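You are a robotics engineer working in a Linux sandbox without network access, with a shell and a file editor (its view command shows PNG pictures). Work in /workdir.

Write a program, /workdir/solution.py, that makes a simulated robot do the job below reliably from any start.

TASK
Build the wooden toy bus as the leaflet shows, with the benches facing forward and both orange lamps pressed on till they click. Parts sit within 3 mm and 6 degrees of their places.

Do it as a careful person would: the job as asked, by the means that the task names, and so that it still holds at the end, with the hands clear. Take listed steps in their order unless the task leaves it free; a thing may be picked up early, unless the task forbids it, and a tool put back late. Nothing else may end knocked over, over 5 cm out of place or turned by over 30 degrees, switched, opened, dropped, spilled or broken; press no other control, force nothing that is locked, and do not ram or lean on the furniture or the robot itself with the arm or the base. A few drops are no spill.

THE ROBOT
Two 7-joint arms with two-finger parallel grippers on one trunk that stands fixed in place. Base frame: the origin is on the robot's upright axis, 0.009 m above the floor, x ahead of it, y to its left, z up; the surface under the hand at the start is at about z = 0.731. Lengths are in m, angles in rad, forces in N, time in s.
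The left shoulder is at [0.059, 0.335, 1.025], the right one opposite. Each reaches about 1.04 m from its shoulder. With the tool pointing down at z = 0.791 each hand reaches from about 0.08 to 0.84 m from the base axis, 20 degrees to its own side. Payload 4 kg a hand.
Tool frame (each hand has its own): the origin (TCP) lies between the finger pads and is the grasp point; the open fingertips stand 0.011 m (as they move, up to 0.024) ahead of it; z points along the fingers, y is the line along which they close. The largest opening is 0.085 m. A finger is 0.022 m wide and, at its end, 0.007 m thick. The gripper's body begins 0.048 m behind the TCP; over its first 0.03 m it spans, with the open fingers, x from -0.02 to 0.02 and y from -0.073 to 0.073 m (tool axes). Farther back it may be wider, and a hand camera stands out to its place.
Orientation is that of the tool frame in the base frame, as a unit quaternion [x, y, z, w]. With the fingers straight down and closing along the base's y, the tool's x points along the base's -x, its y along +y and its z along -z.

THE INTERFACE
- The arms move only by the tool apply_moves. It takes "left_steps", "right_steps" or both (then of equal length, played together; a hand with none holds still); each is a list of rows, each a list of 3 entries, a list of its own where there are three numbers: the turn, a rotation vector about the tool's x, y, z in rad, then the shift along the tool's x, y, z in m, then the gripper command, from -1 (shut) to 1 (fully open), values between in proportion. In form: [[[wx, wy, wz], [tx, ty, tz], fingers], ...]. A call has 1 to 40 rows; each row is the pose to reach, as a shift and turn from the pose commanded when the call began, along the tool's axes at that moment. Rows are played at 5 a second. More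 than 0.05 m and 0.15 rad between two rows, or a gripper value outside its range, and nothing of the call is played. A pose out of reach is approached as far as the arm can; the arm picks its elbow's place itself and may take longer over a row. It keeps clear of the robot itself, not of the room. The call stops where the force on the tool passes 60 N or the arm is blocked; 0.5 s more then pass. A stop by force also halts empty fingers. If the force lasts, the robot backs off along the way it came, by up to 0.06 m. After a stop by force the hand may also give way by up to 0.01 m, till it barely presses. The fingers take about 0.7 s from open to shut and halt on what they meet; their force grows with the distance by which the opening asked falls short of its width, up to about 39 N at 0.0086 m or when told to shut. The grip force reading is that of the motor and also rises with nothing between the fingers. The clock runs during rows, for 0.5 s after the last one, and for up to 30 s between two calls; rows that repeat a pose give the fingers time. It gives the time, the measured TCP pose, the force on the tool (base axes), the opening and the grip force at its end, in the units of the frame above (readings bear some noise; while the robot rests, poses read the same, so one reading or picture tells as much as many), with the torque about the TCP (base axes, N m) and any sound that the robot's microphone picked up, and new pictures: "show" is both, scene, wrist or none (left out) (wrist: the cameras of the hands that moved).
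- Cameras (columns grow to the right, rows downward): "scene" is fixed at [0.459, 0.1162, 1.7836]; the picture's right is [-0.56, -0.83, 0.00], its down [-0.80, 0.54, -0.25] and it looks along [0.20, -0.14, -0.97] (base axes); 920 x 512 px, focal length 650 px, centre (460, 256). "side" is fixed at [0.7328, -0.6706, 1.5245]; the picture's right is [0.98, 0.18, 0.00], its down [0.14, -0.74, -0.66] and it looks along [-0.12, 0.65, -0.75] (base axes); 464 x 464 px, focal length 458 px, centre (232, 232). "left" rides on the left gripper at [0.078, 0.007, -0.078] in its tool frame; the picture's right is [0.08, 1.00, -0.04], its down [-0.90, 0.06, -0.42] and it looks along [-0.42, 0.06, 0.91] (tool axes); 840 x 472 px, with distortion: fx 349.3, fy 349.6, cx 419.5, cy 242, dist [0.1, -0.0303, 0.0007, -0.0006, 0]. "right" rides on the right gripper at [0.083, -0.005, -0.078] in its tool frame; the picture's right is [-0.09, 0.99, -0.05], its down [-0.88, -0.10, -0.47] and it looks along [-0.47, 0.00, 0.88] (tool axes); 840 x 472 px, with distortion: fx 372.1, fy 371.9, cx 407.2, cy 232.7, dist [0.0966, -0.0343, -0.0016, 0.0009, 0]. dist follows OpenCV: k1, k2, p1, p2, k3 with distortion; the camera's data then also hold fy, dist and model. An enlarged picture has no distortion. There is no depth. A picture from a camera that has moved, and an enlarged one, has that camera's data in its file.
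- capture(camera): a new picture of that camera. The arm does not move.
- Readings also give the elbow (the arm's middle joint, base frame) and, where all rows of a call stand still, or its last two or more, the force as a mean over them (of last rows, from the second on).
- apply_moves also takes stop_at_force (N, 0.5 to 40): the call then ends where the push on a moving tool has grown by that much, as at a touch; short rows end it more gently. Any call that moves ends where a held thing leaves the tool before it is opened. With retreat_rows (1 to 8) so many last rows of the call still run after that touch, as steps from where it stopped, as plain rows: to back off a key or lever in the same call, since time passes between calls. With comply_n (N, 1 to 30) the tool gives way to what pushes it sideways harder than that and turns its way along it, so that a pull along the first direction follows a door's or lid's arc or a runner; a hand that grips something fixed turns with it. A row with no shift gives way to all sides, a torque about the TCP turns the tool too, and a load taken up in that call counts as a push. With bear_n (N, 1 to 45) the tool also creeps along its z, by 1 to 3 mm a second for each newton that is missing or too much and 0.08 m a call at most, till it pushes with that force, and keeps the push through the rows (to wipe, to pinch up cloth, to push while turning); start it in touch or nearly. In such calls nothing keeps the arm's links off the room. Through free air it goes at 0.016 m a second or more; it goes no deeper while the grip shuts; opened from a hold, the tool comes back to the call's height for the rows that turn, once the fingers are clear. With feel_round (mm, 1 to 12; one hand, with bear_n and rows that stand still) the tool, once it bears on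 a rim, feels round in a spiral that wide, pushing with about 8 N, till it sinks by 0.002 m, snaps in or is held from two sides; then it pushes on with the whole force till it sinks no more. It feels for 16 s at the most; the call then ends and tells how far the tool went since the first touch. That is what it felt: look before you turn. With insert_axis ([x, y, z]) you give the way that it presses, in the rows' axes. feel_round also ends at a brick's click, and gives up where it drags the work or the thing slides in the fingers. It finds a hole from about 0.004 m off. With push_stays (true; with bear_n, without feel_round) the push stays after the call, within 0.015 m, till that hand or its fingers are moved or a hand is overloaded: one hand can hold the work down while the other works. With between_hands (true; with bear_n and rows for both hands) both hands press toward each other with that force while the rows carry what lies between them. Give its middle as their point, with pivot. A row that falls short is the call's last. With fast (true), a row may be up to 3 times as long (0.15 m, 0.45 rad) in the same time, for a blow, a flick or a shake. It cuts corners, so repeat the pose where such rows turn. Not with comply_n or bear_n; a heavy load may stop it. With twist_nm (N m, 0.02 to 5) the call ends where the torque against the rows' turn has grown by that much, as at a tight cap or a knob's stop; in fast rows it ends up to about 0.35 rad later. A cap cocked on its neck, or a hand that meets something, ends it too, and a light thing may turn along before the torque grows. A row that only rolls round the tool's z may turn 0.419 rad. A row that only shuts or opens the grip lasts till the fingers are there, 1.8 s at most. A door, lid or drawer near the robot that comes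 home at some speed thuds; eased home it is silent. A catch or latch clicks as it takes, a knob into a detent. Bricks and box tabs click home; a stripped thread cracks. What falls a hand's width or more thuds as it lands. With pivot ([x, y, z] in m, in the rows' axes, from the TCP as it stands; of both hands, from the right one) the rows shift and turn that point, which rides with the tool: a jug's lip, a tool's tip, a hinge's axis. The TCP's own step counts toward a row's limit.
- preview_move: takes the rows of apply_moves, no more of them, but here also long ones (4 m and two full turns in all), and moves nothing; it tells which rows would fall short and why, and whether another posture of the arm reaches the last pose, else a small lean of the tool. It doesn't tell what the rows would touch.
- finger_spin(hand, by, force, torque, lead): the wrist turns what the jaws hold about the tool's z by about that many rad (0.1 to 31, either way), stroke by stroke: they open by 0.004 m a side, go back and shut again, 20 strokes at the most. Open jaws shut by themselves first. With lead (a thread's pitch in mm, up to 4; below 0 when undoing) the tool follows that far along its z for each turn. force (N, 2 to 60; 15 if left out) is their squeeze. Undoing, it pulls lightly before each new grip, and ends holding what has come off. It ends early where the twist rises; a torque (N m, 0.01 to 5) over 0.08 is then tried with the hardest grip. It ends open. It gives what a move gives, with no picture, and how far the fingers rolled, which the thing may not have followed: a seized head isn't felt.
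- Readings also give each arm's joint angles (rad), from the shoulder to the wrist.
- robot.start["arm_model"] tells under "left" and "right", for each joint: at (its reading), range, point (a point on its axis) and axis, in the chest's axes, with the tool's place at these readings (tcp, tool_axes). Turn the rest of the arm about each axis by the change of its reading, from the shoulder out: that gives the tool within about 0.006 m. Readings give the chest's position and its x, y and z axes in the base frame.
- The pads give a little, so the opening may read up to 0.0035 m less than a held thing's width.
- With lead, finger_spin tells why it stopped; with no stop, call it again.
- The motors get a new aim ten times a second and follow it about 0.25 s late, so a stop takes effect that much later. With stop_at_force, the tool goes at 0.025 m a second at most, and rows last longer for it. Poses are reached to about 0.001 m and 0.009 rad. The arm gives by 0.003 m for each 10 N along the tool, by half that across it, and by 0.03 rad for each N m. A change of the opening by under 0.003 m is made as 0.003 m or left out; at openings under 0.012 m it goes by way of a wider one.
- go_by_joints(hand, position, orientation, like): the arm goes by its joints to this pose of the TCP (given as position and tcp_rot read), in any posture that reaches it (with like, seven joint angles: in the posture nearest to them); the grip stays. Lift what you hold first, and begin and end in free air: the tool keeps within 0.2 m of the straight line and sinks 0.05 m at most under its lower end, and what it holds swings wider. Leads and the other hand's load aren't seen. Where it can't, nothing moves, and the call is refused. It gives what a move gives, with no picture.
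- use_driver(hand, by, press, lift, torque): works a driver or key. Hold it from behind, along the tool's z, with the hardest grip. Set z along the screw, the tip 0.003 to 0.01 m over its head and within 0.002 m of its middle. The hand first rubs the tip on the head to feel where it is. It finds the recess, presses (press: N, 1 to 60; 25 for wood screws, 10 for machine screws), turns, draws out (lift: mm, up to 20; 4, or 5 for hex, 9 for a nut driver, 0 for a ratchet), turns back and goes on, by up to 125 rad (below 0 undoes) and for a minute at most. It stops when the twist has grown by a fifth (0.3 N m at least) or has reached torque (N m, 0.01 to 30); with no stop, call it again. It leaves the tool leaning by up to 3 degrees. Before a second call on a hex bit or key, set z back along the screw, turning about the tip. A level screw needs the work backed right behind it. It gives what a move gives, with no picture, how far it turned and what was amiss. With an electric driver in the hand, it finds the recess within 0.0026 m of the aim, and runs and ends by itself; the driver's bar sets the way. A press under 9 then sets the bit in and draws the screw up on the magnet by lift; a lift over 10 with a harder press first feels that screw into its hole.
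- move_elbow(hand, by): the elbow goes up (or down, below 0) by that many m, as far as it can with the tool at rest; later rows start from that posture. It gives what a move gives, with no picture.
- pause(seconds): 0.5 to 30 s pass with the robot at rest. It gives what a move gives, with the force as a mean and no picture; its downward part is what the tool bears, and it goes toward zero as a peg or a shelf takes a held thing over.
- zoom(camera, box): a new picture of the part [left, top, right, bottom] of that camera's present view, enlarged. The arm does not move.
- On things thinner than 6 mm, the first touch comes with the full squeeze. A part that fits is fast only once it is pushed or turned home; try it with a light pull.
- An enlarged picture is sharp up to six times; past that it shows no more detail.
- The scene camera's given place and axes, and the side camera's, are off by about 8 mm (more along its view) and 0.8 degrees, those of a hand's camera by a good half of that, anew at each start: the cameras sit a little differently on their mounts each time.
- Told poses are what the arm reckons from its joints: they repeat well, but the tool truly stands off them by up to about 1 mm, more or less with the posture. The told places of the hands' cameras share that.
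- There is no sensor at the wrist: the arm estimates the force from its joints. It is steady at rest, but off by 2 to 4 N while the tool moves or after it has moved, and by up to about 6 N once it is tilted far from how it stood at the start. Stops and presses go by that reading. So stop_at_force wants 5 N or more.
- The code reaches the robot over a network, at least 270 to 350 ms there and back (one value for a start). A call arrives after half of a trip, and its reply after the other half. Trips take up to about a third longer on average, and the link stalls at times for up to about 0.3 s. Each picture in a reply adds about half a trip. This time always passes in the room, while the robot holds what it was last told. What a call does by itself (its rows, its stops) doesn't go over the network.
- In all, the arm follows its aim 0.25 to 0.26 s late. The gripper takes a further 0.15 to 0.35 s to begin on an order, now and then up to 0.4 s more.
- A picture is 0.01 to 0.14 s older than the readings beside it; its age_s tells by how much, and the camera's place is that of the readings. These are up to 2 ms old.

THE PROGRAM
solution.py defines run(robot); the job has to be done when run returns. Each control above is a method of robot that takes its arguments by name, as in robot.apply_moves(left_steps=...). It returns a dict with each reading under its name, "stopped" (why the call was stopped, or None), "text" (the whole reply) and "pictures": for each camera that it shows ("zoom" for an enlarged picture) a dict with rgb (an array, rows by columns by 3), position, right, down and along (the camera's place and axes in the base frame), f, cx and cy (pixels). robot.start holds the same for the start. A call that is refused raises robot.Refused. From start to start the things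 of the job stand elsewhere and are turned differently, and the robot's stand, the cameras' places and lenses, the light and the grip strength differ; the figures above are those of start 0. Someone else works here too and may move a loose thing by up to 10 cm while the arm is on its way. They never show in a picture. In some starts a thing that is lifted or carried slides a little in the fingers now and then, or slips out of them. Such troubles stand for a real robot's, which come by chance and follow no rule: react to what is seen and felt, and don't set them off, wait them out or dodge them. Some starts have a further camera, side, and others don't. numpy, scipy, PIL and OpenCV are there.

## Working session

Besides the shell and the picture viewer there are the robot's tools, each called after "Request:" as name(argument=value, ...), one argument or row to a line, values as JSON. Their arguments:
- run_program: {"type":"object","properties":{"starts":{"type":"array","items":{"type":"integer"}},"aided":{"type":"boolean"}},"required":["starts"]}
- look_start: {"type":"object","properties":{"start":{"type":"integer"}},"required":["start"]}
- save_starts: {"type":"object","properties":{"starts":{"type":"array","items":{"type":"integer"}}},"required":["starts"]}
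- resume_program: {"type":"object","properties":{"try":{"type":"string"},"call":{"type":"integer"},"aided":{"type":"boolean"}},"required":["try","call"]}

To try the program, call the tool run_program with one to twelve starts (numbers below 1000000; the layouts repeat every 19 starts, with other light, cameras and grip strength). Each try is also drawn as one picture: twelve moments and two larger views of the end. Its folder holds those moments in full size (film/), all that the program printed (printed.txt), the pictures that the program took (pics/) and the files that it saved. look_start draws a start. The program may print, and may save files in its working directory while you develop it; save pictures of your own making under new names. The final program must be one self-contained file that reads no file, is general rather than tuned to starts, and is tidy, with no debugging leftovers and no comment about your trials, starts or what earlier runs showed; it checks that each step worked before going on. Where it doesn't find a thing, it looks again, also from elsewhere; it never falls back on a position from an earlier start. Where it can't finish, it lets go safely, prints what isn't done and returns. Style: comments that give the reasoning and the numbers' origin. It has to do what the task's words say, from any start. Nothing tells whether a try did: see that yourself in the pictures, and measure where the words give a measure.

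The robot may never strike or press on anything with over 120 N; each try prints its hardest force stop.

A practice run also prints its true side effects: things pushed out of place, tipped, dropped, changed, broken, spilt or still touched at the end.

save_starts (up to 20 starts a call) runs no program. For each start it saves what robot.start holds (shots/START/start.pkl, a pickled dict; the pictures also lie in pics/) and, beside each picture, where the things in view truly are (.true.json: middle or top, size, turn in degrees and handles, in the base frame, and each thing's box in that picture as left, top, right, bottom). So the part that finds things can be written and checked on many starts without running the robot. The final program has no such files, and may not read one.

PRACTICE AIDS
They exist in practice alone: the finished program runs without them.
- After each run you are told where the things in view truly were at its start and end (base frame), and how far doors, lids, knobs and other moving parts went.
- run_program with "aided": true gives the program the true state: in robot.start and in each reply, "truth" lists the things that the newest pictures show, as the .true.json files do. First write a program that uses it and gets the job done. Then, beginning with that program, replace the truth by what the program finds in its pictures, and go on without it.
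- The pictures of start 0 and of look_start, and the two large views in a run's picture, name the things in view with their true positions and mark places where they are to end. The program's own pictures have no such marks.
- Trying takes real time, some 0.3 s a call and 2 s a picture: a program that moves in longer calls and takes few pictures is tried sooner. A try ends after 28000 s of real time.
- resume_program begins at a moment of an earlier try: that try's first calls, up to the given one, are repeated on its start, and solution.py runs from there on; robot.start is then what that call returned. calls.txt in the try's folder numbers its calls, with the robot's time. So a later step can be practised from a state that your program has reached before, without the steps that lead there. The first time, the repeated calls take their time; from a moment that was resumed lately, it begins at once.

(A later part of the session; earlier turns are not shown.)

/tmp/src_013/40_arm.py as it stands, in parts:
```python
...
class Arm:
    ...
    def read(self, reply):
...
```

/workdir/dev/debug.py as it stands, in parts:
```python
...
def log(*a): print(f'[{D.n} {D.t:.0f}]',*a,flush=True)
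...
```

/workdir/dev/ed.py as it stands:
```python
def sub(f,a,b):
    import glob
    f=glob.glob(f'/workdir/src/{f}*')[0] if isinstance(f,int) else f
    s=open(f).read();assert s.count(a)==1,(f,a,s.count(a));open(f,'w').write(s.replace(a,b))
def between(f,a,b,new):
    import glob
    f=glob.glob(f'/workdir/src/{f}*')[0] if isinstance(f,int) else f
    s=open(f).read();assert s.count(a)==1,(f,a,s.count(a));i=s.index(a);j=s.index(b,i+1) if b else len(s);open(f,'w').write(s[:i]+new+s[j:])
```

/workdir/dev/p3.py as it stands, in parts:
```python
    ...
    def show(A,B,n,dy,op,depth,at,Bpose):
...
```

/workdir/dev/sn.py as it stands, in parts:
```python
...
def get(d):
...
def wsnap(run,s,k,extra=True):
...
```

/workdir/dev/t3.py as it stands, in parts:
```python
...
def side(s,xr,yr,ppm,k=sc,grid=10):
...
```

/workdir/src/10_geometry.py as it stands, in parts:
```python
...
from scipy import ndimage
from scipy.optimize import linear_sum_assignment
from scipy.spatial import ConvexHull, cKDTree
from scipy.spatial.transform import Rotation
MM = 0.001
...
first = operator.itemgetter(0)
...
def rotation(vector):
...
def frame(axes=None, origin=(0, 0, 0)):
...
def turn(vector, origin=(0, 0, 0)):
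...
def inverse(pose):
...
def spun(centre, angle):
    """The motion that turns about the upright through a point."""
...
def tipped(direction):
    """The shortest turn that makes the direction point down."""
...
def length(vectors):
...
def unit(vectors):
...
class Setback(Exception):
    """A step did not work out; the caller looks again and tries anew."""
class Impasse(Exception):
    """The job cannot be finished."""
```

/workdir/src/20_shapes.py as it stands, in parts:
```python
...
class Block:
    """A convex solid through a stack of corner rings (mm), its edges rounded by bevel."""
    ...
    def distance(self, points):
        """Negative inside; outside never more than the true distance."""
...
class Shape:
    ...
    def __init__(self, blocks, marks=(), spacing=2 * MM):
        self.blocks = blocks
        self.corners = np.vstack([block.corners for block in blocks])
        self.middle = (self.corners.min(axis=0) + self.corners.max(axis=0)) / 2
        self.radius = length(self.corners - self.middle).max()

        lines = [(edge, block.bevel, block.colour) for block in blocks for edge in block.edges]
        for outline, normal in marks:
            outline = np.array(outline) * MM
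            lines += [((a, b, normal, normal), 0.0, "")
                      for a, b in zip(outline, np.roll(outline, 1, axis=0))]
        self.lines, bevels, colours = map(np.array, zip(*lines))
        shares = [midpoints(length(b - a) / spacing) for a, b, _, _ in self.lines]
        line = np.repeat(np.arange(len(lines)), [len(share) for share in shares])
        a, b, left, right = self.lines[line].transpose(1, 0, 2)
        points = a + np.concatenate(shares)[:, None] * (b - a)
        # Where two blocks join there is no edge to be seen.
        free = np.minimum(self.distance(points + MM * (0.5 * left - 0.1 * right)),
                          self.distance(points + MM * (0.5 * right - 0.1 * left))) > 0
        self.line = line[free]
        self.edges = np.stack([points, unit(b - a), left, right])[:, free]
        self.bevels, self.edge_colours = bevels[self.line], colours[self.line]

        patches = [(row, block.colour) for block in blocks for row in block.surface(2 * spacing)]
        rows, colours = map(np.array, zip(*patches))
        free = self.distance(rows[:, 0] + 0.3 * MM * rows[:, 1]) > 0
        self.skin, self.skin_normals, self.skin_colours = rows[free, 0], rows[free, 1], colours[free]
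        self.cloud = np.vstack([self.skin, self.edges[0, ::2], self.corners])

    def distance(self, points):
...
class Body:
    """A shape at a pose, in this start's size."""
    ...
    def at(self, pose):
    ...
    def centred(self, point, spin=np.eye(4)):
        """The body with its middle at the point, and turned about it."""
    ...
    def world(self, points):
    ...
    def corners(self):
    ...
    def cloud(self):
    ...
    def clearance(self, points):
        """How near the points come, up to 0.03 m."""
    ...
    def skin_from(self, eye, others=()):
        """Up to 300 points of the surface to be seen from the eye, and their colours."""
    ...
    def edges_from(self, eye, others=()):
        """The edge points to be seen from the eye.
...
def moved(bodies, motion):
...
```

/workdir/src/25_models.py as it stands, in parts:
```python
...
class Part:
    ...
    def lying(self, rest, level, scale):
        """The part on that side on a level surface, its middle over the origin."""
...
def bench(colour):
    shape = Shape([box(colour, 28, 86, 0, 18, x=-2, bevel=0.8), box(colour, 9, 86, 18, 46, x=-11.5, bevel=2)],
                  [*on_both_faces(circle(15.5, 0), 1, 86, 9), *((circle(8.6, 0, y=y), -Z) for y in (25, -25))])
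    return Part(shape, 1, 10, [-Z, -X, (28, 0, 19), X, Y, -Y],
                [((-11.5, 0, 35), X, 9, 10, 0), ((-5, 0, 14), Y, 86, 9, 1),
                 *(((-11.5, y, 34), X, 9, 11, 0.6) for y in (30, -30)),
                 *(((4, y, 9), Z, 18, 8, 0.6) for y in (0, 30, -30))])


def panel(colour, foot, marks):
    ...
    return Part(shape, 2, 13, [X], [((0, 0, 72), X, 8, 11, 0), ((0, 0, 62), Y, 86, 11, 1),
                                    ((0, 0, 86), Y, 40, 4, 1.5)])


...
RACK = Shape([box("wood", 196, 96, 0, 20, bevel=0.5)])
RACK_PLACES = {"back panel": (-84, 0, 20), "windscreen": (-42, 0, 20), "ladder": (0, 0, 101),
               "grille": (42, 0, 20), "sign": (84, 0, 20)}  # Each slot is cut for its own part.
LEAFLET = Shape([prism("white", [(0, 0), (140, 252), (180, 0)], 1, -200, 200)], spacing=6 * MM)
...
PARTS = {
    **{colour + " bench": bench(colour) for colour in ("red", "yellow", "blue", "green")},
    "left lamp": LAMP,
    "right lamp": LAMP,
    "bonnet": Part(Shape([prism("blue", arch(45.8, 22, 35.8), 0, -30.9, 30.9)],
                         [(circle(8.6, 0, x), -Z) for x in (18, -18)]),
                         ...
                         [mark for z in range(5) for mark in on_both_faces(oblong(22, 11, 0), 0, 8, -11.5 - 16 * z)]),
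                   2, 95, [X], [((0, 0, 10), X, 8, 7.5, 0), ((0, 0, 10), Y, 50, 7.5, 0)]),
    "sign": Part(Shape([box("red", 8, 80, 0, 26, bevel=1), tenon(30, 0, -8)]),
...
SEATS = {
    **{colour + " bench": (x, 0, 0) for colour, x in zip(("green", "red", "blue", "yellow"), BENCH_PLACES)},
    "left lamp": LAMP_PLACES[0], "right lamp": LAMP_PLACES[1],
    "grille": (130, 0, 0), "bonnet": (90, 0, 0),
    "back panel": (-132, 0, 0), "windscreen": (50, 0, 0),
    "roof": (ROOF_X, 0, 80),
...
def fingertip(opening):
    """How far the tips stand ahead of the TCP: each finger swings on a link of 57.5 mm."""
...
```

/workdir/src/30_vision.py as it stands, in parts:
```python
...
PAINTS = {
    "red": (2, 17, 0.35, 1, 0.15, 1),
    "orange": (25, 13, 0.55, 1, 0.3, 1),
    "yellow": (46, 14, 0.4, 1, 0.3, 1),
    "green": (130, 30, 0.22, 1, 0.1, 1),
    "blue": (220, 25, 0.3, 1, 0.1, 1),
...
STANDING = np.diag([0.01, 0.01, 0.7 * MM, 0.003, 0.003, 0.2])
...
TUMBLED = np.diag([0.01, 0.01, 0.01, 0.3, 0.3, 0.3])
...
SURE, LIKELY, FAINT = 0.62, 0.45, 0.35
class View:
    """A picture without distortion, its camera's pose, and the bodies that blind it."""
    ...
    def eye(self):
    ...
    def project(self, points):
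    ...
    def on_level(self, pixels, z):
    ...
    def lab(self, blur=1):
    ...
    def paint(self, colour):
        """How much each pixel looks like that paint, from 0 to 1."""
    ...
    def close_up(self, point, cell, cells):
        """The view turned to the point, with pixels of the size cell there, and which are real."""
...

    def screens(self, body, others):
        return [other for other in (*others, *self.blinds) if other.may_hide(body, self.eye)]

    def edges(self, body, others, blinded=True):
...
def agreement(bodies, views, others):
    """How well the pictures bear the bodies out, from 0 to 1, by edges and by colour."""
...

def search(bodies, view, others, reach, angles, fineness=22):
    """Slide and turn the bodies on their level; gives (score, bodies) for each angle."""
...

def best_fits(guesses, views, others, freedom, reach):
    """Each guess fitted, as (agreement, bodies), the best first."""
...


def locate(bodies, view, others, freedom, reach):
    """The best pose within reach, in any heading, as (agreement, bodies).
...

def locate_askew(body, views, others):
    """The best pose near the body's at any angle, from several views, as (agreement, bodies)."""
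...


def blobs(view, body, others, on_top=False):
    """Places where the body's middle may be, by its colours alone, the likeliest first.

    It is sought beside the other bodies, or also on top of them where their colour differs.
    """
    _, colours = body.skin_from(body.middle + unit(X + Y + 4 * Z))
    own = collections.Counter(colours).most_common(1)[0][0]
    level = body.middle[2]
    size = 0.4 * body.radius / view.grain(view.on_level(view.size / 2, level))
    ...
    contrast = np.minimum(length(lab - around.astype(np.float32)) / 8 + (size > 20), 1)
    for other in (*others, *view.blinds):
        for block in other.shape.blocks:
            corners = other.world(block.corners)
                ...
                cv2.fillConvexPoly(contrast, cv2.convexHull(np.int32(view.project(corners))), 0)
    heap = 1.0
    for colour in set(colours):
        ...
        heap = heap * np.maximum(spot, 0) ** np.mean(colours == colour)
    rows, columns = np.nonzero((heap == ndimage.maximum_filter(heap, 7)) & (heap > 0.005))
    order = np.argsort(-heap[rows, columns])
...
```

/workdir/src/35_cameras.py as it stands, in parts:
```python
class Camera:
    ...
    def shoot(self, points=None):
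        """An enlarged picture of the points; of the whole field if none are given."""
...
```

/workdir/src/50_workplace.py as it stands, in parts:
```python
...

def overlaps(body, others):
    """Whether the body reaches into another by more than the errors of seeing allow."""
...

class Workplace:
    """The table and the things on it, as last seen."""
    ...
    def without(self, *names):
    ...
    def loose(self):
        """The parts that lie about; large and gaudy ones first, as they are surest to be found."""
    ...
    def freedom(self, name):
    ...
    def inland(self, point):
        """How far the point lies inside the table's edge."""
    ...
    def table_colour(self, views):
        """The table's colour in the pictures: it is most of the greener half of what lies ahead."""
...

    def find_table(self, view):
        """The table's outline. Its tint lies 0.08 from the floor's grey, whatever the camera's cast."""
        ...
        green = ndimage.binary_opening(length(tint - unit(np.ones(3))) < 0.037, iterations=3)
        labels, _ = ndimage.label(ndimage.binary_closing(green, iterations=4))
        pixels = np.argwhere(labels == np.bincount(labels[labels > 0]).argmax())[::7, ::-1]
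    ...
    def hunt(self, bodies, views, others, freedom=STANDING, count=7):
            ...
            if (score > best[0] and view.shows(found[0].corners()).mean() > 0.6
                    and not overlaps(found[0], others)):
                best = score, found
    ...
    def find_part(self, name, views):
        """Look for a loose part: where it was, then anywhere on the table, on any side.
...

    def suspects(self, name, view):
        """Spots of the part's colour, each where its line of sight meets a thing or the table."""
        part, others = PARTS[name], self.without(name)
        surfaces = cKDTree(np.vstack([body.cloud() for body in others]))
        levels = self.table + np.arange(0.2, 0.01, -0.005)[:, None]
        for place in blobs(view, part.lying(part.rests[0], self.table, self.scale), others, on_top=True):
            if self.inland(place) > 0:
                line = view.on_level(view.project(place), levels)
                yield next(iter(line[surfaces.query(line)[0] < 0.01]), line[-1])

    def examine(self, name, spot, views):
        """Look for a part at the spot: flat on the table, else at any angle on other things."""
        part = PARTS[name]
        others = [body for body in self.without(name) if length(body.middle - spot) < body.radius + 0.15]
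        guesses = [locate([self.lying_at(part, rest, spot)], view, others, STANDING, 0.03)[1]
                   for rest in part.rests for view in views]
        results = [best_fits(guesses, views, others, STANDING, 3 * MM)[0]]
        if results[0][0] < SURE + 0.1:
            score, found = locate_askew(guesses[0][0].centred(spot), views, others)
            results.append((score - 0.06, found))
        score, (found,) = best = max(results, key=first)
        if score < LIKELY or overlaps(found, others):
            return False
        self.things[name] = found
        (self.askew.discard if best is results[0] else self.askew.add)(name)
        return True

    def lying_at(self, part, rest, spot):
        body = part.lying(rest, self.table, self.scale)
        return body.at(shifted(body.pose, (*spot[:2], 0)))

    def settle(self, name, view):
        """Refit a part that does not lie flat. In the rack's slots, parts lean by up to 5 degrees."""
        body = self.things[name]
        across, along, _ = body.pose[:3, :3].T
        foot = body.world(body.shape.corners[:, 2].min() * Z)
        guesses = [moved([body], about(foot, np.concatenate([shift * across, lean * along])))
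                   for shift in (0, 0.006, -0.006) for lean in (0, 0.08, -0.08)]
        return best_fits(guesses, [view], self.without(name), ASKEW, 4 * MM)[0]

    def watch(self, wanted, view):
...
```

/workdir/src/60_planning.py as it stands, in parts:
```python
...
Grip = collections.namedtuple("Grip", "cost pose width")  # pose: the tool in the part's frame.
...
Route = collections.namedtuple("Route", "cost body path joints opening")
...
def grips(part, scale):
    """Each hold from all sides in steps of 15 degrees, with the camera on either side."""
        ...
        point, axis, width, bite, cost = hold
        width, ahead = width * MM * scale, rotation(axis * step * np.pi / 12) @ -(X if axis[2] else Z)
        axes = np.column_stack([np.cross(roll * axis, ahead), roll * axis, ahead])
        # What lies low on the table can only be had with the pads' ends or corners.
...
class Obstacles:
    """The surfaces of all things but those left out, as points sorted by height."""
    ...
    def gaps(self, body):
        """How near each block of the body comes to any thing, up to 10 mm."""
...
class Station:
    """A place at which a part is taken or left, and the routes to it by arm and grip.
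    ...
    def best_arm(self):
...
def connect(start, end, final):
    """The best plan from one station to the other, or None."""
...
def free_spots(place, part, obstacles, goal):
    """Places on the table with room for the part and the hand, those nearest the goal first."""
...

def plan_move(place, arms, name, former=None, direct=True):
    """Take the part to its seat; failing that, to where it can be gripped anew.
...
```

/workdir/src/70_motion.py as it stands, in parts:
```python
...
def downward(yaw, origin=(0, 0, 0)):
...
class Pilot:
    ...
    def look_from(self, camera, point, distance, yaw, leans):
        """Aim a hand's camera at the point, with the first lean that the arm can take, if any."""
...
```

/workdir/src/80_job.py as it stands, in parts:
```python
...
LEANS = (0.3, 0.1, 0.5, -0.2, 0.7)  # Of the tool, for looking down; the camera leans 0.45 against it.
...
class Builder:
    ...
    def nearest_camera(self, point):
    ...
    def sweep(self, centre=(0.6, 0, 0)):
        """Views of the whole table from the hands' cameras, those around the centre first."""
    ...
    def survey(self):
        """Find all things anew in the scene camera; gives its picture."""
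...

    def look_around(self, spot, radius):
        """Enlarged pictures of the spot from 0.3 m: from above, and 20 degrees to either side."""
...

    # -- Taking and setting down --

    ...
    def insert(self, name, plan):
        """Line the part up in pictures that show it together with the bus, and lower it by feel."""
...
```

```bash
cd /workdir && cat > /tmp/e.py <<'EOF'
exec(open('dev/ed.py').read())
between(30,'def search(bodies','def best_fits','''def score_maps(trials, view, others, reach, fineness):
    """How well each trial, a list of bodies, matches the picture at each shift within reach.

    All trials have the same middle. Gives their maps, and a view with the maps' pixels.
    """
    bodies = trials[0]
    centre, cell = bodies[0].middle, max(bodies[0].radius / fineness, 0.8 * MM)
    span = int(reach / cell) + 1
    cells = int(max(length(body.middle - centre) + body.radius for body in bodies) / cell) + span + 4
    patch, real = view.close_up(centre, cell, cells)
    # One layer for the edges of each of eight directions, and one for each paint.
    down, right = np.gradient(patch.lab(), axis=(0, 1))
    slopes = np.array([length(np.cos(a) * right + np.sin(a) * down) for a in np.pi * np.arange(8) / 8])
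    steepest = slopes.max(axis=0) + 1e-6
    colours = sorted({colour for body in bodies for colour in body.shape.skin_colours})
    layers = np.array([*((slopes / steepest) ** 6 * steepest / (steepest + 4)),
                       *map(patch.paint, colours)], np.float32)
    layers[:, ~real] = 0.2  # Beyond the picture, nothing speaks for or against.
    windows = np.lib.stride_tricks.sliding_window_view(layers, (2 * span + 1,) * 2, axis=(1, 2))

    def total(layer, points, weights):
        column, row = np.clip(np.round(patch.project(points)).astype(int) - span, 0, 2 * (cells - span)).T
        return np.tensordot(weights / (weights.sum() + 5), windows[layer, row, column], 1)

    maps = []
    for trial in trials:
        screens = [view.screens(body, [*others, *trial]) for body in trial]
        points, across, weights, skin, paints = map(np.concatenate, zip(*(
            body.edges_from(view.eye, screen) + body.skin_from(view.eye, screen)
            for body, screen in zip(trial, screens))))
        normal = patch.project(points + MM * across) - patch.project(points)
        direction = np.round(np.arctan2(normal[:, 1], normal[:, 0]) * 8 / np.pi).astype(int) % 8
        maps.append(total(direction, points, weights)
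                    + 0.4 * total(8 + np.searchsorted(colours, paints), skin, np.ones(len(skin))))
    return np.float32(maps), View(maps[0], patch.pose, patch.focal, np.array([span, span]))


def search(bodies, view, others, reach, angles):
    """Slide and turn the bodies on their level; gives (score, bodies) for each angle."""
    centre = bodies[0].middle
    trials = [moved(bodies, spun(centre, angle)) for angle in angles]
    maps, window = score_maps(trials, view, others, reach, fineness=22)
    pixels = np.array([np.unravel_index(scores.argmax(), scores.shape)[::-1] for scores in maps])
    return [(scores.max(), moved(trial, frame(origin=place - centre)))
            for scores, trial, place in zip(maps, trials, window.on_level(pixels, centre[2]))]


''')
between(30,'def locate_askew','def blobs','''def locate_askew(body, views, others, floor):
    """Poses near the body's at any angle, from several views, as (agreement, bodies), the best first."""
    # The golden angle spreads directions evenly over a sphere.
    downs = [rotation(2.4 * i * Z) @ (np.sqrt(1 - z * z), 0, z) for i, z in enumerate(np.linspace(-1, 1, 80))]
    trials = [[body.centred(body.middle, turn(angle * Z) @ tipped(down))]
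              for down in (X, -X, Y, -Y, *downs) for angle in np.arange(24) * np.pi / 12]
    shifts = MM * np.array(list(itertools.product(range(-36, 37, 4), repeat=3)))
    lowest = np.array([trial.corners()[:, 2].min() for trial, in trials])
    total = np.float32(np.add.outer(lowest, shifts[:, 2]) > floor - 6 * MM)
    for view in views:
        maps, window = score_maps(trials, view, [], 0.06, fineness=12)
        column, row = np.round(np.clip(window.project(body.middle + shifts), 0, window.size - 1)).astype(int).T
        total += maps[:, row, column]
    guesses = [moved(trials[i], frame(origin=shifts[total[i].argmax()]))
               for i in np.argsort(total.max(axis=1))[-60:]]
    reach = max(3 * MM, body.radius / 8)
    results = best_fits(guesses, views, others, TUMBLED, reach)
    # Many parts have about the same outline when they are turned over.
    _, (found,) = results[0]
    flips = [[found.centred(found.middle, turn(quarters * np.pi / 2 * axis))]
             for axis in found.pose[:3, :3].T for quarters in (1, 2, 3)]
    return sorted(results + best_fits(flips, views, others, TUMBLED, reach), key=first, reverse=True)


''')
EOF
python3 /tmp/e.py
cat > dev/ex.py <<'EOF'
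# offline test of examine on logged cases
from sn import *
import time
def cases(run):
    for f in sorted(glob.glob(f'/workdir/runs/{run:03d}_start*/log.txt')):
        s=int(re.search(r'start(\d+)',f)[1])
        for l in open(f):
            m=re.match(r'.*EXAMINE (.*) (True|False) (\w+) \[(.*?)\].*true \[(.*?)\] (.*)',l)
            if m:
                spot,true=(np.array(x.split(),float)*MM for x in (m[4],m[5]))
                if abs(spot-true).max()<.046: yield s,m[1],m[2],m[3],spot,true,[int(k[1:]) for k in m[6].split()]
if __name__=='__main__':
  run=int(sys.argv[1]);C=[c for c in cases(run) if (c[2],c[3])!=('True','flat')][int(sys.argv[2])::2]
  for s,name,ok,kind,spot,true,K in C:
    w,arms,S=wsnap(run,s,K[0],False);V=[get(S[k])[0] for k in K];t=time.time()
    others = [body for body in w.without(name) if length(body.middle - spot) < body.radius + 0.15]
    R=locate_askew(Body(PARTS[name].shape,np.eye(4),w.scale).centred(spot),V,others,w.table)
    sc,(b,)=R[0];good=[round(float(r[0]),2) for r in R if length(r[1][0].middle-true)<.003]
    print(s,K[0],name,ok,f'{sc:.2f}',(b.middle-true)*1e3,-b.pose[2,:3],len(good),good[:1],[n for n,o in w.things.items() if overlaps(b,[o])],f'{time.time()-t:.0f}s',flush=True)
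EOF
(timeout 570 python3 dev/ex.py 14 0 > /tmp/a.txt 2>&1 &  timeout 570 python3 dev/ex.py 14 1 > /tmp/b.txt 2>&1; wait; cat /tmp/a.txt /tmp/b.txt)
```

```text
11 17 red bench True 0.94 [-0.67 -0.26 -0.28] [ 0.95 -0.    0.32] 30 [0.94] [] 37s
11 203 back panel True 0.92 [-0.48 -0.64 -0.13] [ 0. -1. -0.] 17 [0.92] [] 43s
3 35 blue bench True 0.87 [ 0.24 -0.13  0.3 ] [0.83 0.01 0.56] 32 [0.87] [] 48s
3 151 windscreen True 0.81 [-0.02  0.54  0.22] [ 0.  0. -1.] 20 [0.81] [] 47s
3 272 ladder False 0.89 [ 0.06 -0.22  0.35] [-1.    0.02  0.  ] 19 [0.89] ['bale'] 46s
5 121 bonnet True 0.87 [-0.05 -0.09 -0.37] [-0.4  -0.01 -0.92] 19 [0.87] [] 40s
5 163 back panel False 0.26 [ -0.11  -2.28 -12.37] [-0.06  0.01 -1.  ] 1 [0.18] ['rack'] 54s
6 188 bonnet True 0.94 [-0.19  0.8  -0.75] [-0.17  0.01 -0.99] 23 [0.94] [] 44s
6 214 back panel False 0.73 [ 0.3   0.21 -0.13] [ 0. -0. -1.] 13 [0.73] ['rack'] 46s
7 179 back panel False 0.78 [-0.03 -0.38 -1.46] [ 0. -0. -1.] 12 [0.78] ['rack'] 51s
7 194 back panel False 0.77 [-0.3  -0.16 -0.75] [-0.  0. -1.] 15 [0.77] ['rack'] 36s
11 152 grille True 0.85 [-0.02  0.21  0.06] [-0.4   0.92 -0.  ] 17 [0.85] [] 32s
11 220 windscreen False 0.89 [-0.29 -0.17 -0.08] [-0. -0. -1.] 9 [0.89] ['rack'] 47s
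3 118 bonnet True 0.85 [-0.19  0.12 -0.07] [ 0.34  0.   -0.94] 25 [0.85] [] 45s
3 192 drum True 0.86 [ 0.27 -0.18  0.77] [-0.   -0.02 -1.  ] 58 [0.86] [] 40s
3 288 ladder False 0.87 [ 0.24 -0.37  0.09] [-1.    0.03 -0.  ] 12 [0.87] ['bale'] 48s
5 155 back panel False 0.56 [-0.28 -0.53 -1.41] [ 0. -0. -1.] 2 [0.56] [] 44s
5 179 windscreen True 0.73 [ 0.17 -0.74 -0.25] [ 0.55  0.52 -0.65] 9 [0.73] [] 60s
6 205 back panel False 0.77 [0.28 0.21 0.08] [-0. -0. -1.] 6 [0.77] ['rack'] 51s
6 217 back panel False 0.30 [ 0.85  2.38 -7.33] [-0.02  0.   -1.  ] 0 [] ['rack'] 48s
7 191 back panel False 0.45 [ 0.07 -0.33 -1.52] [ 0.   -0.11 -0.99] 10 [0.45] ['rack'] 42s
```

```bash
cd /workdir && cat > /tmp/e.py <<'EOF'
exec(open('dev/ed.py').read())
sub(20,'''        self.skin, self.skin_normals, self.skin_colours = rows[free, 0], rows[free, 1], colours[free]
        self.cloud = np.vstack([self.skin, self.edges[0, ::2], self.corners])
''','''        self.cloud = np.vstack([rows[free, 0], self.edges[0, ::2], self.corners])
        for outline, normal in marks:  # Inside a mark, the paint does not show.
            free &= Block("", [np.add(outline, way * normal) for way in (1, -1)]).distance(rows[:, 0]) > 0
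        self.skin, self.skin_normals, self.skin_colours = rows[free, 0], rows[free, 1], colours[free]
''')
sub(30,'''def blobs(view, body, others, on_top=False):
    """Places where the body's middle may be, by its colours alone, the likeliest first.

    It is sought beside the other bodies, or also on top of them where their colour differs.
    """
    _, colours = body.skin_from(body.middle + unit(X + Y + 4 * Z))
    own = collections.Counter(colours).most_common(1)[0][0]
''','''def peaks(heap, least):
    """The pixels at which a map has its peaks, the highest first."""
    rows, columns = np.nonzero((heap == ndimage.maximum_filter(heap, 7)) & (heap > least))
    return np.column_stack([columns, rows])[np.argsort(-heap[rows, columns])]


def blobs(view, body, others):
    """Places beside the others where the body's middle may be, by its colours alone."""
    _, colours = body.skin_from(body.middle + unit(X + Y + 4 * Z))
''')
between(30,'''    for other in (*others, *view.blinds):
        for block in other.shape.blocks:''','    heap = 1.0','''    contrast *= ~view.covered(others)
''')
between(30,'''    rows, columns = np.nonzero((heap == ndimage.maximum_filter(heap, 7)) & (heap > 0.005))''',None,'''    return view.on_level((peaks(heap, 0.005) + 0.5) * shrink - 0.5, level)


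''')
sub(30,'''    def screens(self, body, others):''','''    def covered(self, bodies, colour=None):
        """The pixels that the bodies and the blinds take up, or their blocks of that colour."""
        mask = np.zeros(self.size[::-1], np.uint8)
        for body in (*bodies, *self.blinds):
            for block in body.shape.blocks:
                corners = body.world(block.corners)
                if colour in (None, block.colour) and ((corners - self.eye) @ self.pose[:3, 2]).min() > 0.01:
                    cv2.fillConvexPoly(mask, cv2.convexHull(np.int32(self.project(corners))), 1)
        return mask > 0

    def screens(self, body, others):''')
between(50,'    def find_table(self','        labels, _ =','''    def bare(self, view):
        """The pixels of the table's tint. That lies 0.08 from grey, whatever the camera's cast."""
        tint = unit(cv2.blur(view.rgb, (3, 3)) / self.table_colour([view]))
        return length(tint - unit(np.ones(3))) < 0.037

    def find_table(self, view):
        green = ndimage.binary_opening(ndimage.median_filter(self.bare(view), 3), iterations=3)
''')
between(50,'    def suspects(self','    def lying_at','''    def suspects(self, name, view):
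        """Spots of the part's colour that nothing known accounts for, the likeliest first."""
        others, grain = self.without(name), view.grain(view.on_level(view.size / 2, self.table))
        strange = view.paint(PARTS[name].shape.blocks[0].colour) * ~self.bare(view)
        for colour in PAINTS:
            known = ndimage.maximum_filter(view.covered(others, colour), round(0.008 / grain))
            strange *= 1 - known * view.paint(colour)
        strange *= ~view.covered([self.things["leaflet"]])
        places = view.on_level(np.indices(view.size).T, self.table)
        # What falls comes to rest within 0.1 m as a rule, but it may bounce or roll much further.
        nearness = 1 / (1 + length((places - self.last_seen)[..., :2]) / 0.1)
        for pixel in peaks(cv2.GaussianBlur(strange, (0, 0), 0.006 / grain) * nearness, 0.03):
            if self.inland(view.on_level(pixel, self.table)) > 0.01:
                yield self.landing(name, lambda levels: view.on_level(pixel, levels))

    def landing(self, name, line):
        """About where the part's middle is if it lies on the first thing down a line, given by height."""
        points = line(self.table + np.arange(0.25, 0.005, -0.005)[:, None])
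        surfaces = cKDTree(np.vstack([body.cloud() for body in self.without(name)]))
        level = next(iter(points[surfaces.query(points)[0] < 0.01]), points[-1])[2]
        return line(level + 0.35 * PARTS[name].shape.radius)

    def examine(self, name, spot, views):
        """Look for a part at the spot, flat on the table or else at any angle; gives (agreement, body)."""
        part = PARTS[name]
        # The loose parts are left out, as any of them may have been knocked aside.
        others = [body for body in self.without(*self.loose()) if length(body.middle - spot) < body.radius + 0.15]
        guesses = [locate([self.lying_at(part, rest, spot)], view, others, STANDING, 0.035)[1]
                   for rest in part.rests for view in views]
        results = best_fits(guesses, views, others, STANDING, 3 * MM)
        for _ in range(2):
            for score, (found,) in results:
                rivals = [other for other, body in self.things.items() if shares_place(body, found)]
                if all(other in self.loose() and PARTS[other] is not part for other in rivals):
                    break
            else:
                score = 0.0
            if score > SURE + 0.1:
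                break
            results = sorted(results + [(score - 0.05, found) for score, found in locate_askew(
                Body(part.shape, np.eye(4), self.scale).centred(spot), views, others, self.table)],
                key=first, reverse=True)
        return score, found

''')
EOF
python3 /tmp/e.py
cat > dev/su.py <<'EOF'
from sn import *
run=int(sys.argv[1])
for f in sorted(glob.glob(f'/workdir/runs/{run:03d}_start*/log.txt')):
    s=int(re.search(r'start(\d+)',f)[1]);drop=None;out=[]
    for l in open(f):
        m=re.match(r'.*DROP (.*) (\w+) \[(.*?)\]',l)
        if m: name,drop,k=m[1],np.array(m[3].split(),float)*MM,None
        m=re.match(r'.*find (.*?) \d.*#(\d+)',l)
        if m and drop is not None and m[1]==name and not k: k=int(m[2])
        m=re.match(r'.*EXAMINE (.*) (True|False) (\w+) \[(.*?)\].*true \[(.*?)\] (.*)',l)
        if m and drop is not None and k and m[1]==name:
            true=np.array(m[5].split(),float)*MM
            if true[2]>.7:
                w,arms,S=wsnap(run,s,k,False);v=get(S[k])[0];w.find_table(v);w.last_seen=drop
                L=list(w.suspects(name,v));r=[i for i,p in enumerate(L) if abs(p-true).max()<.036]
                out.append(f'{name}#{k} {r[:1]}/{len(L)}'+('' if r else str(min((p-true for p in L),key=length,default=np.zeros(3))*1e3)))
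            drop=None
    print(s,' | '.join(out),flush=True)
EOF
timeout 500 python3 dev/su.py 14
```

```text
1 
10 
11 red bench#15 [0]/7 | yellow bench#53 [0]/10 | grille#137 [0]/41 | back panel#200 [0]/4
13 
3 red bench#14 [0]/6 | blue bench#33 [0]/3 | bonnet#116 [0]/2 | windscreen#149 [0]/40 | roof#166 []/8[-1.17  3.07 44.93] | drum#182 []/0[0. 0. 0.] | bale#215 [0]/25 | churn#244 [0]/17 | ladder#265 []/5[-43.13  23.52  27.93]
5 bonnet#118 [0]/3 | back panel#144 [1]/3 | windscreen#176 [0]/39
6 green bench#10 [0]/3 | bonnet#186 [0]/1 | back panel#220 []/2[-175.99 -213.35  -24.5 ] | windscreen#229 [0]/30
7 green bench#6 [0]/3 | blue bench#47 [0]/1 | yellow bench#67 [0]/4 | grille#136 [0]/29 | windscreen#202 [1]/16
```

```bash
cd /workdir && cat > /tmp/e.py <<'EOF'
exec(open('dev/ed.py').read())
between(50,'def overlaps(body','class Workplace','''def overlaps(body, other):
    """Whether the body reaches into the other by more than the errors of seeing allow."""
    return other.shape is not LEAFLET and min(
        other.clearance(np.vstack([body.middle, body.cloud()])), body.clearance(other.cloud())) < -3.5 * MM


''')
sub(50,"and not overlaps(found[0], others)):","and not any(overlaps(found[0], other) for other in others)):")
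between(50,'    def suspects(self','    def lying_at','''    def suspects(self, name, view):
        """Spots of the part's colours that nothing known accounts for, the likeliest first."""
        shape, others = PARTS[name].shape, self.without(name)
        grain = view.grain(view.on_level(view.size / 2, self.table))
        strange = np.max([view.paint(colour) for colour in set(shape.skin_colours) - {"wood"}], axis=0)
        strange *= ~self.bare(view) & ~view.covered([self.things["leaflet"]])
        for colour in PAINTS:
            known = ndimage.maximum_filter(view.covered(others, colour), round(0.008 / grain))
            strange *= 1 - known * view.paint(colour)
        # What falls comes to rest within 0.1 m as a rule, but it may bounce or roll much further.
        places = view.on_level(np.indices(view.size).T, self.table)
        nearness = 1 / (1 + length((places - self.last_seen)[..., :2]) / 0.1)
        for pixel in peaks(cv2.GaussianBlur(strange, (0, 0), 0.3 * shape.radius / grain) * nearness, 0.02):
            if self.inland(view.on_level(pixel, self.table)) > 0.01:
                yield self.landing(name, view.eye, view.on_level(pixel, self.table))

    def landing(self, name, start, end):
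        """About where the part's middle is, if it lies on the first thing on a line down."""
        slope = (end - start) / (end[2] - start[2])
        points = end + np.outer(self.table + np.arange(0.25, 0, -0.005) - end[2], slope)
        surfaces = cKDTree(np.vstack([body.cloud() for body in self.without(name)]))
        met = next(iter(points[surfaces.query(points)[0] < 0.008]), points[-1])
        return met + min(0.35 * PARTS[name].shape.radius, 0.02) * slope

    def examine(self, name, spot, views):
        """Look for a part at the spot, flat on the table or else at any angle.

        Gives the best agreement and the body that has it, which is noted if it is sure.
        """
        part = PARTS[name]
        # A loose neighbour that does not show in its place has been knocked aside.
        others = [body for other, body in self.things.items()
                  if length(body.middle - spot) < body.radius + 0.15
                  and (other not in self.loose() or agreement([body], views, []) > 0.15)]
        solid = [body for body in others if body.shape is not RACK or name not in RACK_PLACES]

        def best(results):
            return next(((score, found) for score, (found,) in results
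                         if not any(overlaps(found, other) for other in solid)), (0.0, None))

        guesses = [locate([self.lying_at(part, rest, spot)], view, others, STANDING, 0.035)[1]
                   for rest in part.rests for view in views]
        score, found = flat = best(best_fits(guesses, views, others, STANDING, 3 * MM))
        if score < SURE + 0.15:
            guess = Body(part.shape, np.eye(4), self.scale).centred(spot)
            score, found = max(flat, best(locate_askew(guess, views, others, self.table)),
                               key=lambda result: result[0] + 0.05 * (result is flat))
        if score > SURE - 0.05:
            self.things[name] = found
            (self.askew.discard if found is flat[1] else self.askew.add)(name)
        return score, found

''')
between(80,'    def look_around(self','    # -- Taking and setting down','''    def look_closely(self, name, spot):
        """Look for the part at the spot from 0.3 m: from above, and 20 degrees to either side."""
        camera = self.nearest_camera(spot)
        aside = np.cross(Z, unit((spot - camera.arm.shoulder) * (1, 1, 0)))
        rim = spot + (PARTS[name].shape.radius + 0.04) * np.array([X, -X, Y, -Y])
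        views = [camera.shoot(rim) for offset in (-0.11, 0, 0.11)
                 if self.pilot.look_from(camera, spot + offset * aside, 0.3, 3.1, LEANS)]
        return self.place.examine(name, spot, views) if views else (0.0, None)

    def track_down(self, name):
        """Find a lost part: look closely at each spot where it may be, the likeliest first."""
        place, visited = self.place, []
        for view in itertools.chain([self.survey()], self.sweep(place.last_seen)):
            place.find_part(name, [view])
            spots = [place.things.pop(name).middle] if name in place.things else []
            spots += itertools.islice(place.suspects(name, view), 1 if visited else 3)
            spots.insert(2, place.landing(name, place.last_seen + Z, place.last_seen))
            for spot in spots:
                for _ in range(2):  # A faint likeness earns a second look, aimed at it.
                    if all(length(spot - other) > 0.02 for other in visited):
                        visited.append(spot)
                        score, found = self.look_closely(name, spot)
                        if name in place.things:
                            return
                        spot = found.middle if score > FAINT else spot
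        raise Impasse(f"the {name} is nowhere to be seen")

''')
between(60,'def plan_move(place',None,'''def first_move(stations):
    """The first move of the cheapest chain from the first station to the last, or None."""
    last = len(stations) - 1
    prices = np.array([grip.cost + 2 for grip in stations[0].grips])  # Each move has its risk.
    while True:
        bounds = np.array([(station.bounds + prices / 2).ravel() for station in stations])
        totals, onward = dijkstra(np.array([(row + bounds).min(axis=1) for row in bounds]),
                                  indices=last, return_predecessors=True)
        if np.isinf(totals[0]):
            return None
        # A move that proves impossible leaves no finite bound, so the next chain avoids it.
        plans, here = [], 0
        while here != last and all(plans):
            plans.append(connect(stations[here], stations[onward[here]], onward[here] == last))
            here = onward[here]
        if all(plans):
            return plans[0]


def plan_move(place, arms, name, former=None):
    """Take the part to its seat; failing that, to where it can be gripped anew; else None.

    A former plan's place for that is tried first. A part in a hand stays in that grip.
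    """
    part, seat, obstacles = PARTS[name], place.seat(name), Obstacles(place, name)
    held = [(a, Grip(3.0, inverse(body.pose), arm.width))
            for a, arm in enumerate(arms) for body in arm.load]
    choices = [*(grip for _, grip in held), *grips(part, place.scale)]
    station = functools.partial(Station, part, arms, choices, obstacles)
    target = station(seat, part.depth + 0.008, 0.008)

    def sources():
        if held:
            source = station(seat, 0, 0)
            source.bounds[:] = np.inf
            source.bounds[held[0][0], 0], source.routes[held[0][0], 0] = 0, Route(0, seat, [], None, 0)
            yield source
            return
        # A lift of 20 mm frees a part from the rack; 8 mm a side leave the fingers room for errors.
        body = place.things[name]
        yield station(body, max(0.02, target.lift - length(body.middle - seat.middle)), 0.016)
        if place.freedom(name) is STANDING:
            yield from (station(body, 0.02, 0.05, angle) for angle in (0.35, -0.35, 0.7, -0.7))

    def spots(source):
        """Places on the table between the arms that bring and fetch the part."""
        if former and not former.final and obstacles.gaps(former.put.body).min() > 0.008:
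            yield former.put.body.middle[:2]
        goal = (source.best_arm().shoulder + target.best_arm().shoulder) / 2 + 0.42 * X
        yield from itertools.islice(free_spots(place, part, obstacles, goal), 10)

    if not target.best_arm():
        raise Setback(f"no grip can seat the {name}")
    bodies = [part.lying(rest, place.table, place.scale) for rest in part.rests]
    for source in filter(Station.best_arm, sources()):
        relays = (first_move([source, *(station(body.at(turn(angle * Z, (*spot, 0)) @ body.pose), 0.02, 0.016)
                                        for body in bodies for angle in np.arange(8) * np.pi / 4), target])
                  for spot in spots(source))
        plan = connect(source, target, True) or next(filter(None, relays), None)
        if plan:
            return plan
    return None


def plan_touch(place, arms, name, points, leans):
    """An arm and its route to put the shut fingertips on one of the part's points, best the first."""
    body = place.things[name]
    tips = [Grip(0, inverse(body.pose) @ turn(-lean * Y, point) @ downward(yaw, fingertip(0) * Z), 0)
            for point in points for lean in leans for yaw in np.arange(24) * np.pi / 12]
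    station = Station(PARTS[name], arms, tips, Obstacles(place, name), body, 0.012, 0)
    arm, route = station.best_route(0.1)
    if not route:
        raise Setback(f"no hand reaches the {name}")
    return arm, route._replace(opening=0)


''')
sub(10,"from scipy.optimize import linear_sum_assignment\n","from scipy.sparse.csgraph import dijkstra\n")
sub(60,'''        width, ahead = width * MM * scale, rotation(axis * step * np.pi / 12) @ -(X if axis[2] else Z)
''','''        width = width * MM * scale
        ahead = rotation(axis * step * np.pi / 12) @ (np.cross(axis, Y) if axis[2] else -Z)
''')
sub(25,'''                 *(((4, y, 9), Z, 18, 8, 0.6) for y in (0, 30, -30))])''','''                 *(((4, y, 9), Z, 18, 8, 0.6) for y in (0, 30, -30)),
                 # Tipped on its face, it can only be had by two opposite edges.
                 *(((-2, y, 23), unit(np.array([-28, 0, 46])), 52.7, 7, 1.5) for y in (0, 25, -25))])''')
sub(25,'''((0, 0, 86), Y, 40, 4, 1.5)])''','''((0, 0, 86), Y, 40, 4, 1.5), ((0, 0, 8), X, 8, 11, 1)])''')
sub(25,'''((0, 0, 10), Y, 50, 7.5, 0)]),''','''((0, 0, 10), Y, 50, 7.5, 0),
                                 ((0, 0, -35), Y, 34, 7, 1)]),''')
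EOF
python3 /tmp/e.py; grep -n linear_sum src/*.py
cat > dev/pr.py <<'EOF'
# planner on all rests, at open places
from pl import *
from scipy.spatial.transform import Rotation
for s in map(int,sys.argv[2:]):
    w,arms=world(s);rng=np.random.default_rng(s);out=[]
    for n in SEATS:
        if n in w.things and re.search(sys.argv[1],n):
            part=PARTS[n];home=w.things[n].middle;o=[]
            for rest in part.rests:
                spot=next(free_spots(w,part,Obstacles(w,n),home));b=part.lying(rest,w.table,w.scale)
                w.things[n]=b.at(turn(rng.uniform(0,6.3)*Z,(*spot,0))@b.pose);t=time.time();c=''
                for i in range(5):
                    P=plan_move(w,arms,n)
                    if not P: c+='X';break
                    c+=P.arm.side[0]
                    if P.final: break
                    w.things[n]=P.put.body
                o.append(c+(f'{time.time()-t:.0f}' if time.time()-t>10 else ''))
            out.append(n.split()[0]+' '+','.join(o))
        w.things[n]=w.seat(n)
    print(s,round(w.scale,2),' | '.join(out),flush=True)
EOF
(timeout 570 python3 dev/pr.py "yellow|grille|bonnet|back|wind|drum|trunk|bale|churn|ladder|sign" 0 2 4 6 8 10 12 14 16 18 > /tmp/a.txt 2>&1 &  timeout 570 python3 dev/pr.py "green|grille|bonnet|back|wind|drum|trunk|bale|churn|ladder|sign" 1 3 5 7 9 11 13 15 17 > /tmp/b.txt 2>&1; wait; cat /tmp/a.txt /tmp/b.txt)
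```

```text
0 0.95 yellow l,r,lr,lll,ll,ll | grille r | bonnet lr,lr,llr,ll | back ll | windscreen lr | drum r,r,ll | trunk l,r,ll,ll | bale r,r,rll | churn r,r,rr | ladder ll | sign ll
2 0.98 yellow l,llr,ll,X,ll,ll | grille lr | bonnet l,lr,llr,l | back ll | windscreen ll | drum r,r,rl | trunk l,r,rl,lrl | bale r,rr,rl | churn r,r,lr | ladder l | sign r
4 1.0 yellow l,ll,rl,X,l,lr | grille r | bonnet r,lrl,lrr,lr | back l | windscreen lr | drum r,rl,rl | trunk l,rr,rr,llr24 | bale r,rr,rrr | churn r,r,rr | ladder l | sign lr
6 0.93 yellow r,rr,ll,lr,l,r | grille r | bonnet r,rr,rr,rr | back ll | windscreen lr | drum r,rl,ll | trunk r,r,rr,rrr | bale r,r,lr | churn r,r,rr | ladder rl | sign rl
8 0.99 yellow r,rr,rr,X,r,rr | grille lr | bonnet l,ll,rl,l | back lr | windscreen ll | drum r,r,lr | trunk r,r,rl,rr | bale r,rr,rr | churn r,rr,rr | ladder l | sign lrr
10 0.94 yellow l,r,lrr,lrr,l,lr | grille lr | bonnet r,rl,rr,r | back l | windscreen r | drum l,ll,rl | trunk r,r,ll,rll22 | bale r,r,rl | churn r,r,rl | ladder l | sign lr
12 0.97 yellow r,rl,lr,X,l,rr | grille r | bonnet l,ll,llr,lr | back r | windscreen lr | drum r,l,rl | trunk r,rr,rr,rl | bale r,rr,rr | churn r,r,lr | ladder rl | sign ll
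14 0.95 yellow l,ll,ll,lll,ll,ll | grille lr | bonnet r,rl,rl,r | back ll | windscreen ll | drum l,l,lll | trunk l,l,rll,rlr14 | bale l,r,rl | churn r,r,rr | ladder ll | sign lr
16 0.93 yellow r,rr,rl,rr,r,r | grille lr | bonnet l,rr,llr,l | back lr | windscreen l | drum r,r,rl | trunk r,rr,rr,rl | bale r,l,rr | churn r,r,rr | ladder ll | sign ll
18 0.93 yellow l,lr,lrr,llr,l,lr | grille r | bonnet l,ll,lr,l | back X | windscreen ll | drum r,rl,rll | trunk r,r,rl,lrl | bale r,ll,rlr | churn r,rr,lr | ladder ll | sign rr
1 0.95 green l,r,ll,ll,r,lr | grille lr | bonnet r,rr,rr,r | back r | windscreen l | drum r,r,rr | trunk r,l,lrr,ll | bale r,r,rr | churn r,rr,rr | ladder l | sign l
3 0.92 green l,r,rl,l,l,lr | grille r | bonnet r,rrr,rr,r | back l | windscreen l | drum l,rr,rr | trunk r,r,rr,rl | bale r,rl,rr | churn r,rr,rr | ladder l | sign rr
5 0.94 green l,ll,ll,l,l,ll | grille lr | bonnet l,ll,lr,r | back l | windscreen l | drum r,r,ll | trunk r,r,rrl,lr | bale r,r,llr | churn r,r,lr | ladder l | sign lr
7 1.0 green l,lr,rl,X,l,ll | grille lr | bonnet l,ll,lr,l | back l | windscreen l | drum r,r,rl | trunk r,r,rrr,rr | bale r,r,rrr | churn r,lr,lr | ladder l | sign lr
9 0.95 green l,l,ll,l,ll,rl | grille lr | bonnet l,rl,rl,rl | back ll | windscreen ll | drum l,rr,ll | trunk l,r,rl,rr | bale l,r,ll | churn l,r,rr | ladder l | sign lr
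11 0.92 green r,r,rl,rl,l,rl | grille lr | bonnet l,lr,lrr,l | back l | windscreen lr | drum r,rl,rl | trunk r,l,rll,rll | bale l,r,rl | churn r,r,rr | ladder ll | sign lr
13 0.97 green l,ll,lr,X,l,l | grille lr | bonnet r,rll,rll,ll | back ll | windscreen ll | drum r,lr,rr | trunk l,lr,lll,lr | bale r,r,rrl | churn r,r,rr | ladder ll | sign lr
15 0.98 green r,rl,rl,X,r,rl | grille r | bonnet l,lr,lr,r | back ll | windscreen r | drum r,rl,rl16 | trunk r,rr,lrr,lr | bale r,rr,rrr | churn r,r,rr | ladder l | sign rr
17 0.94 green l,l,ll,l,l,lll | grille lr | bonnet r,rr,lr,l | back l | windscreen lr | drum l,lr,ll | trunk r,r,ll,lrl | bale r,r,rl | churn l,r,lr | ladder l | sign lr
```

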